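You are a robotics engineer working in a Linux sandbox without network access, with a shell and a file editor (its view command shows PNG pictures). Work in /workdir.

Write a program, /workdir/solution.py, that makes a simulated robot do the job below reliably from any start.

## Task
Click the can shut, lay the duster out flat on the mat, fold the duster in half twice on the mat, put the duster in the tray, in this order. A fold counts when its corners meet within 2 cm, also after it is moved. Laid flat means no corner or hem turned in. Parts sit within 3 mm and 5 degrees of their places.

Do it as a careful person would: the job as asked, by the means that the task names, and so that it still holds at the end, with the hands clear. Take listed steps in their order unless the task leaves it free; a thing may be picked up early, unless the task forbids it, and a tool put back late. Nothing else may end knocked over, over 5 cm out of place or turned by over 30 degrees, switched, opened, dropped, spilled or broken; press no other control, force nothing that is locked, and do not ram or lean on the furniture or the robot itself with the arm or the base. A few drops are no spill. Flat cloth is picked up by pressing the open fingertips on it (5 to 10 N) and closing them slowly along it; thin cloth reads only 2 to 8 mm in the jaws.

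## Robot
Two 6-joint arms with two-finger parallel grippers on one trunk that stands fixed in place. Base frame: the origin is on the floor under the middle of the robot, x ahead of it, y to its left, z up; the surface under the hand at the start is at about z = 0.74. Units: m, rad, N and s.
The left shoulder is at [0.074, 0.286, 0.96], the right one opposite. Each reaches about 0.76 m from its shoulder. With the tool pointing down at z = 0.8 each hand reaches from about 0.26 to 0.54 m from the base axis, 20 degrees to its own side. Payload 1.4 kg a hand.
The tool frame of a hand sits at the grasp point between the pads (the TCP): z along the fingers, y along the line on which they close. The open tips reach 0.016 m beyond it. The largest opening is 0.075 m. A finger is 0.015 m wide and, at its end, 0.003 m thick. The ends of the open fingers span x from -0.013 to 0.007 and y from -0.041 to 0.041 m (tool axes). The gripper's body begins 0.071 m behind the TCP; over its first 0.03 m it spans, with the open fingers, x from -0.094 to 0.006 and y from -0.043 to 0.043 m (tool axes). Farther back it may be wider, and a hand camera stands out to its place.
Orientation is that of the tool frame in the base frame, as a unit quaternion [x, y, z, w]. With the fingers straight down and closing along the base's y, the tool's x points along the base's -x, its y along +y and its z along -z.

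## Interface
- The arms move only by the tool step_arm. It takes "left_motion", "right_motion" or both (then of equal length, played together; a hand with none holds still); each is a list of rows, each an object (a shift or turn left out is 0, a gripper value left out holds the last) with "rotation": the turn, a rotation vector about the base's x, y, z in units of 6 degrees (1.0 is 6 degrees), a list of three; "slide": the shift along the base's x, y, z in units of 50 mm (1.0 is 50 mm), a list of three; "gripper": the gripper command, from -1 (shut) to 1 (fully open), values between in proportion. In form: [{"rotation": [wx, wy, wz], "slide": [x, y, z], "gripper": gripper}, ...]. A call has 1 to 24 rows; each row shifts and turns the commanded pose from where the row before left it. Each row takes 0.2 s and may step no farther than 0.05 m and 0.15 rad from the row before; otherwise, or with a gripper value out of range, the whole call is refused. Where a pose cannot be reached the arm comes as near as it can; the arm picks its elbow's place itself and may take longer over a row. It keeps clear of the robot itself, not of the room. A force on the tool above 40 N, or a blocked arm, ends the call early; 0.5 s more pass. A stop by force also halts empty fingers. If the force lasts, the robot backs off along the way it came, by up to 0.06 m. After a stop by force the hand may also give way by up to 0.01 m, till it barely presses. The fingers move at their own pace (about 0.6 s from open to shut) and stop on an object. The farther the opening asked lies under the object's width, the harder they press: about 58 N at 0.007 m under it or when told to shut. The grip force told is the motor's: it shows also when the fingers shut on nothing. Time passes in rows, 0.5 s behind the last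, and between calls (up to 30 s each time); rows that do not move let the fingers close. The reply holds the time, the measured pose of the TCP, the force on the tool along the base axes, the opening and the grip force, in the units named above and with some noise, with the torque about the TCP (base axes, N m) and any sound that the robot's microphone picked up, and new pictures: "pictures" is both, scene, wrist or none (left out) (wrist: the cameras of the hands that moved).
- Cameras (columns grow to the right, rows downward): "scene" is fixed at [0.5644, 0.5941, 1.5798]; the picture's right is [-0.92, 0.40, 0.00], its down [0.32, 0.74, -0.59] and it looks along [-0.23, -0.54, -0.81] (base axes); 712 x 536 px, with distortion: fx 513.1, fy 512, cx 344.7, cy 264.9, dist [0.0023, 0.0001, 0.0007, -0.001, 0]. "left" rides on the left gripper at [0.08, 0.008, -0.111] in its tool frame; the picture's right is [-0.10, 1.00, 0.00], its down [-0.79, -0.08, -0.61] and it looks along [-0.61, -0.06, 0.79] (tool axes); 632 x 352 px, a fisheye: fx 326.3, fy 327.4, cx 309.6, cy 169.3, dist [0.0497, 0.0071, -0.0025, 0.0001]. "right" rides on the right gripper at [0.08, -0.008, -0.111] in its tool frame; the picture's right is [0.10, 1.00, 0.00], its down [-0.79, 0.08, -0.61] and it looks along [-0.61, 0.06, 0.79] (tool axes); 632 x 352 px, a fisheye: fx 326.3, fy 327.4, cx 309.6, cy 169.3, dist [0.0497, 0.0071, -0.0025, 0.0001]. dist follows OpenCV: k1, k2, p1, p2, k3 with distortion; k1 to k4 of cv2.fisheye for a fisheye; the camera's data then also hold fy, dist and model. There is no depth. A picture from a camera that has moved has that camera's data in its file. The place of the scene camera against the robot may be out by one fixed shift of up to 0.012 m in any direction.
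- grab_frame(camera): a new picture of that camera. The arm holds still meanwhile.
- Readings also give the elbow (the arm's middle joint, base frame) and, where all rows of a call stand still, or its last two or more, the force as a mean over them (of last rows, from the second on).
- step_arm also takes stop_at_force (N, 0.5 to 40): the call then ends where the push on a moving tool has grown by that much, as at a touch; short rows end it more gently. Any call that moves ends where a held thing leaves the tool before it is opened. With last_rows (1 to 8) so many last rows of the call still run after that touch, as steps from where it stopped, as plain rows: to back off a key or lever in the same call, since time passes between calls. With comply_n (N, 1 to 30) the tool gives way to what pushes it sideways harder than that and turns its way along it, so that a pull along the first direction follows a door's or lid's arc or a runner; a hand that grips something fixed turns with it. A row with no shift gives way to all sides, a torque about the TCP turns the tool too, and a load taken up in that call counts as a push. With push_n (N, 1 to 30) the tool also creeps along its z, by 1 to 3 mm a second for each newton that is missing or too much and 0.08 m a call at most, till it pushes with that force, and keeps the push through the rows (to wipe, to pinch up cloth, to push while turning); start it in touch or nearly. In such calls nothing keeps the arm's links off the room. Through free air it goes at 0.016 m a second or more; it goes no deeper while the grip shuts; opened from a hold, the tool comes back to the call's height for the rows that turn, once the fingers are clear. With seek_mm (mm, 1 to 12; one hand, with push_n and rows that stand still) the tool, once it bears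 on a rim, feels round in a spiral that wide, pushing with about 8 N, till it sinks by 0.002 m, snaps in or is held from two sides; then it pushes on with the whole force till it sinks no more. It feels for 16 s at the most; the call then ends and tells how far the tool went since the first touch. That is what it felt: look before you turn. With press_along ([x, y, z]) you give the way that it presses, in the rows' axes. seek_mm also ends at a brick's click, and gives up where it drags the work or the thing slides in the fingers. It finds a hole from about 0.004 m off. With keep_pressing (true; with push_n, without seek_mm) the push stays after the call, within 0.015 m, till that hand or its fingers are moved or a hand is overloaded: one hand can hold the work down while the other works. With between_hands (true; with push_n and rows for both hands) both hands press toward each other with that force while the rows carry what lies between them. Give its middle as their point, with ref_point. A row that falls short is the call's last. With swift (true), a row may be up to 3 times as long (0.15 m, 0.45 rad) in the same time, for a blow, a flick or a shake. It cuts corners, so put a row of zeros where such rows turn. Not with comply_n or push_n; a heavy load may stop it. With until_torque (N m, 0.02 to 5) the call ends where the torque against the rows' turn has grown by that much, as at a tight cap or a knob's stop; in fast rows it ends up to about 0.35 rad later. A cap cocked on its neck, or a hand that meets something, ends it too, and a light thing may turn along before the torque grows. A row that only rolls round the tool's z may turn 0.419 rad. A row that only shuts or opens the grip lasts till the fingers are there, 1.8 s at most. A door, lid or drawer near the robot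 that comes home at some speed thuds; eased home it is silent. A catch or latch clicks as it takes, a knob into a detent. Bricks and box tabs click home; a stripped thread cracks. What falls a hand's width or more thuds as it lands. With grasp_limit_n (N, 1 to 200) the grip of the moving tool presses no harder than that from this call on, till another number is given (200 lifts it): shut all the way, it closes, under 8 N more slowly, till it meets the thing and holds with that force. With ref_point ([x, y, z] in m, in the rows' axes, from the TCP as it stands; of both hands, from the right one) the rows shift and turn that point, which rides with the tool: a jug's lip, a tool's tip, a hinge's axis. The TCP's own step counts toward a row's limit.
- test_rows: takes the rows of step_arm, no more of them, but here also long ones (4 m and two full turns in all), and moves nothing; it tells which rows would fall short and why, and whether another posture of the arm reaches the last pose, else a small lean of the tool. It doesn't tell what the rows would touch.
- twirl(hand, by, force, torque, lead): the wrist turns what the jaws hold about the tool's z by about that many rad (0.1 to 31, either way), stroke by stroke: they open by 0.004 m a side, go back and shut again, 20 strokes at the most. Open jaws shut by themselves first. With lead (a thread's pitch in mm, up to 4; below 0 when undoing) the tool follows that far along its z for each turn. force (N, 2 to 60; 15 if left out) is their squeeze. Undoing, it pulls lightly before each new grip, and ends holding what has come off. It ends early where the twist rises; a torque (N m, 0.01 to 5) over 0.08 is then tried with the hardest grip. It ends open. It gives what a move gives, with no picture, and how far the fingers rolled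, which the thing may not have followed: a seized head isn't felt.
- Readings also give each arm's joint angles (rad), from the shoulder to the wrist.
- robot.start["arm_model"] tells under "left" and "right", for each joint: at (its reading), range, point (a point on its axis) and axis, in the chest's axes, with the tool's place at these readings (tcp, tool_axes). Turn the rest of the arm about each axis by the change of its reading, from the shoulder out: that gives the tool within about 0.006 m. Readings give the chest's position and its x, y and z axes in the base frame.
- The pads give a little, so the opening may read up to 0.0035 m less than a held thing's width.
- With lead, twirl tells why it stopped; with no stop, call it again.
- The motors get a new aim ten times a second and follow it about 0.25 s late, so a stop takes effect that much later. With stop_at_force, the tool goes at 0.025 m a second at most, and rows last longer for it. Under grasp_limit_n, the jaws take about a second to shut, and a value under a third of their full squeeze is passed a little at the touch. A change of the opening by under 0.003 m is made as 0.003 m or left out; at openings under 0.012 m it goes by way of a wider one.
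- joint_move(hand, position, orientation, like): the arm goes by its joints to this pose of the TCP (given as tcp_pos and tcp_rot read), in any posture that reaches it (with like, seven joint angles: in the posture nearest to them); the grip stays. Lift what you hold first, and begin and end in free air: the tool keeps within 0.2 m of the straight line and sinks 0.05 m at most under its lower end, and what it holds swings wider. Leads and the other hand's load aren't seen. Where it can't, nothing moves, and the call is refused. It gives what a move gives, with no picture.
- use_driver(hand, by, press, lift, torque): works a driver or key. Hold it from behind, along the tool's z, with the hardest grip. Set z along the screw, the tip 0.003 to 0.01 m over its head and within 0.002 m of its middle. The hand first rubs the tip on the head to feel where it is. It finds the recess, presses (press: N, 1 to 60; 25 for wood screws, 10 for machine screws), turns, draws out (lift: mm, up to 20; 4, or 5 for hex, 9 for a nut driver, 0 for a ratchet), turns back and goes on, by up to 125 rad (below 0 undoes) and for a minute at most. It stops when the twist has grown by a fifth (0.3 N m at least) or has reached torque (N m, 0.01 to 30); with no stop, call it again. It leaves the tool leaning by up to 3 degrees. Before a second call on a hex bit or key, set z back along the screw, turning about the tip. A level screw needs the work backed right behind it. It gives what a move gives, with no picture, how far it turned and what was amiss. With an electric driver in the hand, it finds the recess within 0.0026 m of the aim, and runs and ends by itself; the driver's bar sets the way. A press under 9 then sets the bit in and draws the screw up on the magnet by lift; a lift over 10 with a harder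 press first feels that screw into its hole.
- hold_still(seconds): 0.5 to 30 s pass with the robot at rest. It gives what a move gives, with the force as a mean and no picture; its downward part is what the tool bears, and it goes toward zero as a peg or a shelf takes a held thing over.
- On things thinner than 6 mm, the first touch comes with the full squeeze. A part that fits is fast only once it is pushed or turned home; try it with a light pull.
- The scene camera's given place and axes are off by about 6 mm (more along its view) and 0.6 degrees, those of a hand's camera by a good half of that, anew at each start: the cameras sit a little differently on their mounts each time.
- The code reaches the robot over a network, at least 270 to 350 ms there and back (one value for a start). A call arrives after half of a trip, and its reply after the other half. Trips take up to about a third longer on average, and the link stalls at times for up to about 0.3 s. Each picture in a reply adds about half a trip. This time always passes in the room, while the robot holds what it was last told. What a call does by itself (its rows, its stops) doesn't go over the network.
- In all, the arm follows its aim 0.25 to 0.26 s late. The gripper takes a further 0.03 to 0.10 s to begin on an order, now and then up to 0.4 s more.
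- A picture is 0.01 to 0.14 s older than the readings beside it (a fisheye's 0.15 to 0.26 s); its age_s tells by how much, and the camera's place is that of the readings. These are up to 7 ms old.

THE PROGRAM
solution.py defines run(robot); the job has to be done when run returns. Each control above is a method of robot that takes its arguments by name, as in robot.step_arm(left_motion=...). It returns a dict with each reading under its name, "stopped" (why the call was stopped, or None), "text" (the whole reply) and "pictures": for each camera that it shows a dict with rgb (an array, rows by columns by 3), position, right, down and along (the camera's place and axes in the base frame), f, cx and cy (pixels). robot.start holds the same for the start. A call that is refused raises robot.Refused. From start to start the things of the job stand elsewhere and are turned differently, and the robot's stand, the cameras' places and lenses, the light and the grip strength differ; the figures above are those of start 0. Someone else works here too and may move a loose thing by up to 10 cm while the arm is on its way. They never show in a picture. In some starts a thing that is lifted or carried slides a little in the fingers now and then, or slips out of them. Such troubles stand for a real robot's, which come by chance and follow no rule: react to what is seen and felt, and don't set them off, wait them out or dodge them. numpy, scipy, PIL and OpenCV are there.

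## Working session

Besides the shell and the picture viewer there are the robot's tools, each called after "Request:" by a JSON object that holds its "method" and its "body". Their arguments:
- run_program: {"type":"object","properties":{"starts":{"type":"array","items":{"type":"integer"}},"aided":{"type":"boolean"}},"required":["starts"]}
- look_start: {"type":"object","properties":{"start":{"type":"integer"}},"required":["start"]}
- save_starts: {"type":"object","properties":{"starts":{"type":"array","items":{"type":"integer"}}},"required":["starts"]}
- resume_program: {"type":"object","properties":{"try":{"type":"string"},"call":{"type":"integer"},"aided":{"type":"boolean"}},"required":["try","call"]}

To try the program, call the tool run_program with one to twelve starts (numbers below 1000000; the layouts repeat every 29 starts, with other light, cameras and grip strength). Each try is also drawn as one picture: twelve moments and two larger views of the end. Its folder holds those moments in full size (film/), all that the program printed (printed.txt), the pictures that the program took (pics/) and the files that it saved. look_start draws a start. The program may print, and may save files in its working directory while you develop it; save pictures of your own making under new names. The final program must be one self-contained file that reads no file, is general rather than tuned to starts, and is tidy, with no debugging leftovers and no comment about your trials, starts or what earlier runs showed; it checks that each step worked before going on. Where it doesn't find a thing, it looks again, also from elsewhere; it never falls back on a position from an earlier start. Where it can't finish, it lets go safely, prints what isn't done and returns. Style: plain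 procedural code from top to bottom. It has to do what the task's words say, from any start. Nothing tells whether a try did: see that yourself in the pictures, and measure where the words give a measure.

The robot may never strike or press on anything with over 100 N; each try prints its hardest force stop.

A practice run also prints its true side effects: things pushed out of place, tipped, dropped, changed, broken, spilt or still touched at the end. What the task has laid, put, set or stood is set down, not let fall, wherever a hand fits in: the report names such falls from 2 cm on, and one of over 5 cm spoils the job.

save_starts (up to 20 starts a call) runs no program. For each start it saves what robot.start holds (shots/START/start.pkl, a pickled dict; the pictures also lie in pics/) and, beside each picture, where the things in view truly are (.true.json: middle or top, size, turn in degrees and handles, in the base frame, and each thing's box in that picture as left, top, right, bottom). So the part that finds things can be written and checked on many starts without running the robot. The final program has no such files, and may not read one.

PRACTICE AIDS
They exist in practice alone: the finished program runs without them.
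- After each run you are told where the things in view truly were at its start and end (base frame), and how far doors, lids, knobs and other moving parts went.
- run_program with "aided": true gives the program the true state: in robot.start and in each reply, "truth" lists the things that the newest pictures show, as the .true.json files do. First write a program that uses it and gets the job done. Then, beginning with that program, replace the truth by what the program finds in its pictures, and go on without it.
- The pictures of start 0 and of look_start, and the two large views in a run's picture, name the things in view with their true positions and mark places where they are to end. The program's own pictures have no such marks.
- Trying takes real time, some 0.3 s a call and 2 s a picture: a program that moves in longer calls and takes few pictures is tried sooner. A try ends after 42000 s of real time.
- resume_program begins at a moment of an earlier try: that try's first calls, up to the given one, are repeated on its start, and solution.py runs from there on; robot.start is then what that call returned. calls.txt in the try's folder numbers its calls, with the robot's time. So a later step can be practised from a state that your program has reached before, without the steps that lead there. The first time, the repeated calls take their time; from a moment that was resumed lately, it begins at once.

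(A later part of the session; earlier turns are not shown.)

```bash
cd /workdir/dev; mkdir -p v168 && cp core.py things.py can.py tray.py see.py cloth.py fold.py main.py v168/; wc -l core.py things.py can.py tray.py see.py cloth.py fold.py main.py; cat fold.py
```

```text
  630 core.py
  119 things.py
  183 can.py
   67 tray.py
  149 see.py
  453 cloth.py
  313 fold.py
   72 main.py
 1986 total


# ---------------------------------------------------------------- folding

MEET = 0.02
STRIP = 0.286


def hem_ends(view, ends, yaw):
    """A hem's two corners, found near where they are expected, and the place on the hem midway between them."""
    middle = np.mean(ends, axis=0)
    parts = duster_borders(view, middle, 0.19)
    found = [outermost(parts, heading(tip - middle - HEM / 2 * direction(yaw)), tip, 0.035) for tip in ends]
    print(" ends", [c and (round(c["angle"]), round(c["blunt"] * 1000)) for c in found]) #dbg
    ends = np.array([corner["tip"] if corner else tip for corner, tip in zip(found, ends)])
    middle = ends.mean(0)
    hem = outermost(parts, yaw + 180, middle, 0.02)
    return ends, middle + ((hem["point"] - middle) @ direction(yaw) if hem else 0) * direction(yaw)


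def take_side(hand, near, far):
    """Pinch a side hem midway between its corners; if they then lie unequally far from the fingers, smooth it and pinch anew."""
    along, ends, back = unit(far - near), (near, far), 0.003
    yaw = heading(along) - 90 * SIDE[hand]
    for inside, width in ((0.006, 0.046), (0.008, 0.046), (0.012, 0.052)):
        spot = np.mean(ends, axis=0)
        view = hover(hand, spot + 0.03 * direction(yaw), posed(hand, above(spot, 0.12), yaw)[1], 0.13)
        ends, spot = hem_ends(view, ends, yaw)
        t = side_truth(view, hand, "side", spot, yaw) #dbg
        spot = spot + inside * direction(yaw) - back * along
        R = posed(hand, above(spot, 0), yaw)[1]
        travel({hand: (above(spot, 0.04), R)}, 0.08, {hand: width})
        if pinch(hand, spot, R, width):
            shift([hand], 0.01 * UP, rest=2, pictures="wrist")
            drawn, _ = hem_ends(hand_view(hand), ends + width / 2 * np.array([along, -along]), yaw)
            surplus = 2 * (pose(hand)[0][:2] - drawn.mean(0)) @ along
            u = side_truth(views(False)[hand], hand, "drawn", pose(hand)[0][:2], yaw); print(" middle %s got %.0f surplus %.0f:%.0f" % (hand[0], (S["pinched"] - t) @ along * 1000, surplus * 1000, 2000 * (pose(hand)[0][:2] - u) @ along)) #dbg
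            if abs(surplus) < 0.0115:
                return True
            back = 0.003 + np.clip(surplus / 8, -0.004, 0.004)
            move({hand: (above(aim(hand)[0], 0.008), R)}, 0.012)
            press([hand], 0, 5, **PRESS)
            grip([hand], width * np.array([0.2, 0.4, 0.6, 0.8, 1, 1, 1]), **PRESS)
    return False


def check_corner(hand, corner, inward, level):
    """Look closely at a folded corner; gives its tip and how far apart its layers end."""
    spot = corner + 0.03 * direction(inward)
    view = hover(hand, spot, posed(hand, above(spot, 0.08), inward)[1], 0.072 + level)
    keep_view(view, hand, sys._getframe(1).f_code.co_name, *layer_gap(view, corner, inward, level), inward, level) #dbg
    return layer_gap(view, corner, inward, level)


def corners_meet(four):
    """Whether the duster's own four corners meet on the mat; one that is rolled back gets two strokes and a second look."""
    inward = heading(four[2]["tip"] - four[0]["tip"])
    corner, gap = check_corner("right", four[0]["tip"], inward, 0.007)
    if gap > S["meet"]:
        park(["right"])
        for back in (0.05, 0.012):
            iron("left", corner + back * direction(inward), inward + 180)
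        park(["left"])
        gap = check_corner("right", corner, inward, 0.007)[1]
    return gap < MEET + 0.002


def lay_strip(start, span, step):
    """Let the doubled duster hang from both hands and draw it flat away from the robot, the left hand ending a step higher."""
    sweep(start, 0, span, [(-0.07, 0.2)], 90)
    sweep(start, 0, span, [(-0.065, 0.165), (-0.005, 0.115), (0.07, 0.05), (0.125, step + 0.016)], 90)
    goals = {hand: (p + (step * (hand == "left") + 0.014 * length(R[:2, 2])) * UP, R)
             for hand, (p, R) in side_by_side(start + [0.13, 0], 0, span - step / 4, 0.009, 90).items()}
    move(goals, 0.012, rest=3)
    return settle(goals, 0.003, 1, loose=0.015) and holding(HANDS)


def fold_once(four):
    """Lift the duster by the middles of its side hems and lay it doubled on the mat; then shift its left end onto the tray's rim."""
    if not (take_side("right", four[0]["tip"], four[1]["tip"]) and take_side("left", four[3]["tip"], four[2]["tip"])):
        set_down()
        steer(four, 90, 0)
        return False
    span = min(length((pose("left")[0] - pose("right")[0])[:2]), HEM - 0.016) - 0.003
    on_rim = S["tray"][0] + [-0.078, 0.034 - TRAY_INSIDE / 2 - STRIP / 2]
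    sweep(between_hands(), 0, span, [(0.0, 0.06), (0.0, 0.2)], 90)
    if not lay_strip(np.array([on_rim[0], S["mat"][1]]), span, 0.0):
        return False
    pairs("onmat") #dbg
    sweep(between_hands(), 0, span, [(-0.02, 0.06), (-0.09, 0.2)], 90)
    if not lay_strip(on_rim, span, TRAY_HEIGHT - 0.004):
        return False
    shift(HANDS, 0.002 * UP, widths={hand: 0.016 for hand in HANDS}, rest=3)
    move({hand: reaching(hand, aim(hand)[0] + [0.036, 0, 0.002], aim(hand)[1]) for hand in HANDS}, 0.008, rest=1)
    release(HANDS)
    park()
    S["doubled"] = -135
    pairs("released") #dbg
    gap = check_corner("right", on_rim + [0.012, -STRIP / 2], 45, 0.003)[1]
    park(["right"])
    return gap < MEET + 0.004


def find_end(spot, inward, level):
    """Look at an end of the folded duster from above; gives its right and left corners, seen from outside."""
    view = hover("left", spot - [0.035, 0], posed("left", above(spot, 0.1), 0)[1], 0.13, OPEN)
    ends = []
    for side in (-1, 1):
        near = spot + side * HEM / 4 * direction(inward + 90)
        tips = [c["tip"] for c in corners_in(view, spot, 0.14, level) if abs(wrap(c["inward"] - inward + 45 * side)) < 30
                and 55 < c["angle"] < 125 and max(c["hems"]) > 0.02 and length(c["tip"] - near) < 0.035]
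        ends.append(min(tips, key=lambda tip: tip @ direction(inward - 45 * side), default=near))
        print(" end", len(tips), ends[-1], ends[-1] - near) #dbg
    film("left", "end") #dbg
    return ends


def draw_back(hand, spot, by):
    """Press on the duster and slide it so far to the right."""
    if stand({hand: posed(hand, above(spot, 0.003), -90)}, 0.05) and press([hand], 0.05, 9, **PRESS):
        goal = pose(hand)[0] - [0, by, 0]
        for _ in range(3):
            shift([hand], (goal - pose(hand)[0]) * [1, 1, 0], 0.005, rest=1, **PRESS)
    move({hand: (np.r_[pose(hand)[0][:2], aim(hand)[0][2]], aim(hand)[1])}, 0.02)
    shift([hand], 0.06 * UP, 0.02)


def leaning(hand, tip, yaw, way, lean):
    """A pose with the fingers slanting along a hem, and leaning back from the way across it by as much of lean as the arm can."""
    return easiest(hand, tip, (tilted(tool(yaw, 25), way, share * lean) for share in np.arange(1, 0, -0.08)))


def take_faces(hand, spot, way):
    """Lean over the tray, pass one finger under the hem that stands over its rim, raise it and shut on both layers."""
    p, R = leaning(hand, above(spot, TRAY_HEIGHT + 0.003), heading(way) + 90, way, 58)
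    width, back = 0.044, np.r_[-0.026 * way, 0]
    under = above(spot, 0.011) - width / 2 * R[:, 1]
    travel({hand: (under + back + 0.025 * UP, R)}, 0.1, {hand: width})
    move({hand: (under + back + 0.004 * UP, R)}, 0.01, rest=1)
    settle({hand: (under + back, R)}, 0.003)
    shift([hand], -back, 0.008, rest=1)
    film(hand, "astride") #dbg
    goal = aim(hand)[0] + p - pose(hand)[0], aim(hand)[1]
    play({hand: line(hand, aim(hand), goal, rows=4) + [None]}, {hand: [width, 0.036, 0.026, 0.016]})
    settle({hand: (p, R)})
    if shut([hand], 2) and opening(hand) > 0.0015:
        print(" faces o %.1f" % (opening(hand) * 1000)); film(hand, "shut") #dbg
        return True
    print(" faces MISS o %.1f" % (opening(hand) * 1000)) #dbg
    release([hand], width)
    return False


def carry_hem(hand, start, way, stops, **options):
    """Carry a hem that is held by its faces through stops: each a way from the start, a height and the hand's lean."""
    path = [aim(hand)]
    for ahead, level, lean in stops:
        path += line(hand, path[-1], leaning(hand, above(start + ahead * way, level), 2 * heading(way) + 180, way, lean), 0.018)
    play({hand: path + [None] * 2}, **options)


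def slip_out(hand, way):
    """Open the fingers a little and draw them off the hem."""
    grip([hand], [0.014] * 3)
    p, R = aim(hand)
    move({hand: reaching(hand, p + np.r_[0.025 * way, 0.008], R)}, 0.008)
    move({hand: reaching(hand, p + np.r_[0.025 * way, 0.06], tilted(R, way, 30))})


def lift_end(hand, start, way):
    """Lift the held end off the rim; if a layer stays lying there, lay it back."""
    rise = [(0.0, TRAY_HEIGHT + 0.005, 58), (0.01, 0.055, 40), (0.05, 0.075, 20), (0.09, 0.075, 5)]
    carry_hem(hand, start, way, rise[1:], pictures="wrist")
    _, log, seen = overhead(hand_view(hand), start + 0.008 * way, 0.012, 0.02, 0.002)
    print(" faces behind %.2f/%.2f" % (colour(log, "yellow").mean(), seen.mean())); film(hand, "lift"); pairs("lifted") #dbg
    if holding([hand]) and (colour(log, "yellow") & seen).mean() < 0.15:
        return True
    carry_hem(hand, start, way, rise[::-1])
    slip_out(hand, -way)
    return False


def fold_again():
    """Slide the strip back till its left end stands stiffly over the tray's rim, take that end by its faces and lay it on the right one."""
    hand, (middle, turn), short = "left", S["tray"], 0.267
    rim = middle + (TRAY_SIDE + TRAY_INSIDE) / 4 * direction(turn - 90)
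    for _ in range(5):
        b, a = find_end(rim - [0, 0.257], 90, 0.004)
        over = (a[1] + b[1]) / 2 - rim[1] + short
        print(" faces over %.0f/%.0f" % (over * 1000, (b[1] - a[1]) * 1000)) #dbg
        if over > 0.003:
            draw_back(hand, a + [0.07, 0.045], over + 0.002)
            c = pairs("drawn"); print(" faces L", np.round((c[2:] - above(rim, 0))[:, 1:] * 1000).astype(int).tolist()) #dbg
            continue
        way = unit(a - find_end(rim + [0, 0.012], -90, 0.027)[0])
        if take_faces(hand, rim + [a[0] - STRIP * way[0] + 0.035 - rim[0], 0.0055], direction(-90)):
            start = pose(hand)[0][:2]
            if lift_end(hand, start, way):
                break
        short += 0.004 - over
    else:
        return False
    far = 2 * (a - start) @ way - STRIP + 0.002
    carry_hem(hand, start, way, [(0.11, 0.075, 0), (far - 0.06, 0.055, -30), (far - 0.015, 0.025, -38)])
    settle({hand: (above(start + far * way, 0.014), aim(hand)[1])}, 0.002, 2)
    film(hand, "coming"); pairs("coming") #dbg
    carried = holding([hand])
    slip_out(hand, way)
    film(hand, "free"); pairs("free") #dbg
    return carried


def peel(spot, by):
    """Pinch the top of the folded duster and carry it so far to the left or right."""
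    R, far = posed("left", above(spot, 0), 0)[1], abs(by)
    travel({"left": (above(spot, 0.06), R)}, 0.1, {"left": 0.046})
    if any(pinch("left", spot + [0, deeper], R, 0.046, 0.016) for deeper in (0, 0.008)):
        carry("left", spot, np.array([0, by / far]), 0, [(0.02, 0.055), (0.1, 0.1), (far - 0.1, 0.08), (far - 0.02, 0.025), (far, 0.012)])


def unfold():
    """Undo folds that did not come right the way they were made, as long as the duster's outline shows them."""
    for _ in range(5):
        border, _ = find_duster()
        four, sides = four_corners(border)
        print(" side U%.2f" % area_of(border), sides); report(" truly t=%.0f" % S["reply"]["time"]) #dbg
        if not (0.2 < area_of(border) < 0.56 and np.ptp(border[:, 0]) < 0.24):
            return
        over = border[:, 1].min() - S["mat"][1] + HEM / 2
        if length(border.mean(0) - S["tray"][0]) < 0.08:
            peel(four[1]["point"] + [-0.045, 0.03], -over)
        elif over > 0.04:
            draw_back("left", four[0]["point"] + [0.07, 0.045], over)
        elif area_of(border) < 0.33:
            peel(four[1]["point"] + [-0.045, 0.03], 0.235)
        else:
            break
    else:
        return
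    hem = unit(four[3]["point"] - four[0]["point"])
    for hand, corner in (("right", four[0]), ("left", four[3])):
        spot = border[np.argmin(np.linalg.norm(border - corner["point"] + 0.035 * SIDE[hand] * hem, axis=1))]
        R = posed(hand, above(spot, 0), heading(hem) - 90 - 20 * SIDE[hand])[1]
        travel({hand: (above(spot + [0.02, 0], 0.05), R)}, 0.1, {hand: 0.044})
        if sides[0] < 0.2 or not any(pinch(hand, spot + [inside, 0], R, 0.044, 0.01) for inside in (0.02, 0.028, 0.036)):
            return
    lay_out(min(sides[0], STRIP) - 0.075)


def square_corners(border, face=0.0):
    """An outline's corners if it is that of the duster folded twice, else None."""
    print("square? %.3f" % area_of(border), np.array(cv2.minAreaRect(border.astype(np.float32))[1]) if len(border) else [0]); pairs(" truly") #dbg
    if 0.21 < area_of(border) < 0.3 and all(0.13 < side < 0.18 for side in cv2.minAreaRect(border.astype(np.float32))[1]):
        return four_corners(border, face)[0]
    return None


def scoop(hand, spot, yaw, width):
    """One finger pins the layers down; the other slides along the mat and pushes their edge up into a ridge against it."""
    way, push = direction(yaw - 90), dict(PRESS, push_n=9.5)
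    middle = spot + (width / 2 - 0.006) * way
    upright = posed(hand, above(middle, 0), yaw, most=40)[1]

    def astride(gap):
        return tilted(upright, way, np.degrees(0.0024 / max(gap + 0.003, 0.025)) + 1.1)

    travel({hand: (above(middle - 0.006 * way, 0.046), astride(width))}, 0.06, {hand: width})
    if not (lower(hand, above(middle, 0.011), astride(width)) and press([hand], width, 7, **push)):
        return False
    film(hand, "r%.1f" % np.degrees(pose(hand)[1][2, 1])); trace = ["slid %.0f" % (length(middle - pose(hand)[0][:2]) * 1000)] #dbg
    middle = pose(hand)[0][:2]
    for gap in np.linspace(width, 0, 6)[1:]:
        ahead = middle + (width - max(gap, 0.006)) / 2 * way - pose(hand)[0][:2]
        goal = aim(hand)[0] + np.r_[ahead, 0], astride(gap) @ pose(hand)[1].T @ aim(hand)[1]
        if not play({hand: line(hand, aim(hand), goal, rows=2)}, {hand: [gap + width / 10, gap]}, **push):
            grip([hand], [opening(hand)] * 4, **push)
            trace.append("STOP") #dbg
    shut([hand], 1)
    print(" scoop", *trace, "o %.1f" % (opening(hand) * 1000)); film(hand, "o%.1f" % (opening(hand) * 1000)) #dbg
    return holding([hand])


def stow(four, attempt):
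    """Take the folded duster by its closed corner, where all layers pull alike, and draw it over the rim into the tray."""
    hand, width = "left", (0.047, 0.052, 0.047)[attempt]
    S["tray"] = search_tray() or S["tray"]
    face, spot = heading(four[2]["tip"] - four[0]["tip"]), four[2]["point"]
    view = hover(hand, spot + 0.02 * direction(face - 90), posed(hand, above(spot, 0), face - 90, most=40)[1], 0.08)
    corner = outermost(duster_borders(view, spot, 0.1, 0.005), face, spot, 0.04)
    if corner is None or not scoop(hand, corner["point"], face - 90, width):
        return False
    pairs("scooped") #dbg
    if opening(hand) < (0.0028, 0.0024, 0.0015)[attempt]:
        release([hand], 0.04)
        return False
    carry(hand, pose(hand)[0][:2], direction(face), face - 90, [(0.0, 0.03), (0.01, 0.045)])
    middle, face = S["tray"][0], S["tray"][1] + 50
    carry(hand, middle, direction(face), face - 90, [(-0.15, 0.07), (-0.06, 0.09), (0.01, 0.09)])
    pairs("rim") #dbg
    if not holding([hand]):
        return False
    carry(hand, middle, direction(face), face - 90, [(0.04, 0.03), (0.058, 0.01)])
    release([hand], 0.04)
    return True


def lies_in_tray():
    """Whether the duster lies in the tray as a small square whose corners meet."""
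    set_down()
    middle, turn = S["tray"]
    four = square_corners(duster_border(overlook("left", middle, 0.2), middle, 0.19, 0.01)[0], turn)
    return (four is not None and length((four[0]["tip"] + four[2]["tip"]) / 2 - middle) < 0.035
            and check_corner("left", four[0]["tip"], heading(four[2]["tip"] - four[0]["tip"]), 0.012)[1] < S["meet"])
```

```bash
cd /workdir/dev; cat main.py; cat m.sh m2.sh mk.sh e51.py dbg2.py ed.py
```

```text
# ---------------------------------------------------------------- the job

STEPS = ("click the can shut", "lay the duster out flat", "fold the duster in half twice", "put the duster in the tray")


def fold_and_stow():
    """One go at the duster, from however it lies. The number of steps that are done is kept up to date."""
    S["done"], four = 1, lay_flat()
    mark("flat %s" % bool(four)) #dbg
    if four is None:
        return
    S["done"] = 2
    clear_mat()
    if not fold_once(four):
        return
    mark("once") #dbg
    if not fold_again():
        return
    for attempt in range(3):
        four = square_corners(find_duster()[0])
        if four is None or not corners_meet(four):
            S["done"] = 2
            return
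        S["done"], four = 3, square_corners(find_duster()[0]) or four
        mark("twice") #dbg
        if stow(four, attempt):
            mark("stowed") #dbg
            S["done"] = 4 if lies_in_tray() else 2
            return


def do_job():
    if not (survey() and close_can()):
        return
    mark("can") #dbg
    S["done"] = 1
    for attempt in range(10):
        S["meet"] = 0.0185
        if S["reply"]["time"] > LIMIT: break #dbg
        slide_can()
        park()
        clear_mat()
        mark("tray") #dbg
        if "tray" in S:
            if "doubled" in S:
                unfold()
            fold_and_stow()
            if V.pop("force", 0) and S["done"] == 4: S["done"] = 2; print("The FORCED") #dbg
        set_down()
        if S["done"] == len(STEPS):
            break
    if "tray_home" in S and not move_tray(lambda tray: S["tray_home"], np.zeros((0, 3)), 0.015):
        print("The tray is not back where it stood.")
    pairs("home") #dbg


def run(robot):
    begin(robot)
    setup() #dbg
    try:
        do_job()
    except robot.Refused as refusal:
        print("The robot refused a move:", refusal)
        for hand in HANDS:
            restart(hand)
        if S["done"] == 0 and "lid_from" in S:
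            put_lid_down("right")
        set_down()
    missing = STEPS[S["done"]:]
    print("Not done: " + ", ".join(missing) + "." if missing else "The job is done.")
#!/bin/bash
cd /workdir/dev; ./mk.sh core.py things.py can.py tray.py see.py cloth.py fold.py main.py dbg.py "$@"
python3 und.py
#!/bin/bash
cd /workdir/dev; ./mk.sh core.py things.py can.py tray.py see.py cloth.py fold.py main.py dbg2.py
python3 und.py
#!/bin/bash
cd /workdir/dev; cat "$@" > ../solution.py; python3 - <<'P'
import ast,builtins,collections
src=open('/workdir/solution.py').read(); t=ast.parse(src)
c=collections.Counter(n.name for n in t.body if isinstance(n,ast.FunctionDef))
print('dups',[k for k,v in c.items() if v>1])
g={}; exec(src,g)
import symtable
def walk(s):
    for y in s.get_symbols():
        if y.is_global() and y.is_referenced() and y.get_name() not in g and not hasattr(builtins,y.get_name()): print('undefined',y.get_name(),'in',s.get_name())
        if s.get_type()=='function' and y.is_local() and y.get_name() in c: print('shadow',y.get_name(),'in',s.get_name())
    for k in s.get_children(): walk(k)
walk(symtable.symtable(src,'s','exec'))
P
V={}; LIMIT=1050
def setup(): V.update(force=1)
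import sys, pickle, builtins
np.set_printoptions(precision=3, suppress=True, linewidth=170)
def print(*a,file=None):
    if file is not None: return builtins.print(*a,file=file)
    if str(a[0]).startswith(('The ','Not ')): builtins.print(*a)
    with open('notes.txt','a') as out: builtins.print(*a,file=out)
_play=play
def play(paths,widths=None,**o):
    ok=_play(paths,widths,**o); r=S['reply']; f=sys._getframe(1); names=[]
    while f and len(names)<3:
        if f.f_code.co_name not in ('move','shift','grip','<genexpr>'): names.append(f.f_code.co_name)
        f=f.f_back
    with open('log.txt','a') as out:
        print('%.0f'%r['time'],'<'.join(names[:2]),*['%s %s d%s y%.0f p%.0f r%.1f f%s o%.1f'%(h[0],np.round((pose(h)[0]-TABLE*UP)*1000).astype(int),np.round((aim(h)[0]-pose(h)[0])*1000).astype(int),heading(pose(h)[1][:,1])-90,np.degrees(np.arcsin(-pose(h)[1][2,0])),np.degrees(np.arcsin(pose(h)[1][2,1])),np.round(r[h+'_wrist_force']).astype(int),opening(h)*1000) for h in paths],'STOP '+r['stopped'][:110] if r['stopped'] else '',r.get('heard') or '',file=out)
    return ok
LAST=[]; COUNT=[0]; DBG=[]
_look=look
def look():
    LAST[:]=[_look()]; return LAST[0]
def shot(tag):
    v=LAST[0]; size=315; c=S['mat'][:2]+[-0.01,0.03]; g=np.linspace(0.25,-0.25,size); X,Y=np.meshgrid(c[0]+g,c[1]+g,indexing='ij')
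    px=project(v,np.c_[X.ravel(),Y.ravel(),np.full(X.size,TABLE+0.003)]).reshape(size,size,2); COUNT[0]+=1
    cv2.imwrite('s%03d_%s.jpg'%(COUNT[0],tag.strip().replace(' ','_').replace('?','')),sample(v['rgb'],px)[:,:,::-1]); return COUNT[0]
def report(tag):
    if 'truly' in tag: print('#%d t=%.0f'%(shot(tag),S['reply']['time']))
pairs=report
def mark(tag):
    print('== %s t=%.0f'%(tag,S['reply']['time'])); pickle.dump({k: v for k, v in S.items() if k not in ("robot", "reply")}, open("state.pkl", "wb"))
def film(hand,tag): pass
def side_truth(*a): return np.zeros(2)
def keep_view(v, hand, tag, tip, gap, inward, level):
    tag='tray' if level>0.01 else 'twice' if level>0.005 else 'once'; COUNT[0]+=1; print(' gap %s %.0f e%d'%(tag,gap*1000,DBG[4] if DBG else -1))
    cv2.imwrite('w%03d_%s.jpg'%(COUNT[0],tag),v['rgb'][::-1,::-1,::-1])
V={}; LIMIT=5000
def setup(): pass
def show(*a): pass
import re
def sub(f,a,b,cnt=1):
    s=open(f).read(); assert a in s,(f,a); open(f,'w').write(s.replace(a,b,cnt))
def _find(s,name):
    m=re.search(r'^def %s\(.*?(?=\n\n\n(?:def |# ---)|\n*\Z)'%name,s,re.S|re.M); assert m,name; return m
def put(f,name,text):
    s=open(f).read(); m=_find(s,name); open(f,'w').write(s[:m.start()]+text.strip('\n')+s[m.end():])
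def cut(f,name):
    s=open(f).read(); m=_find(s,name); open(f,'w').write(s[:m.start()-3]+s[m.end():]); return m.group(0)
def after(f,name,text):
    s=open(f).read(); m=_find(s,name); open(f,'w').write(s[:m.end()]+'\n\n\n'+text.strip('\n')+s[m.end():])
```

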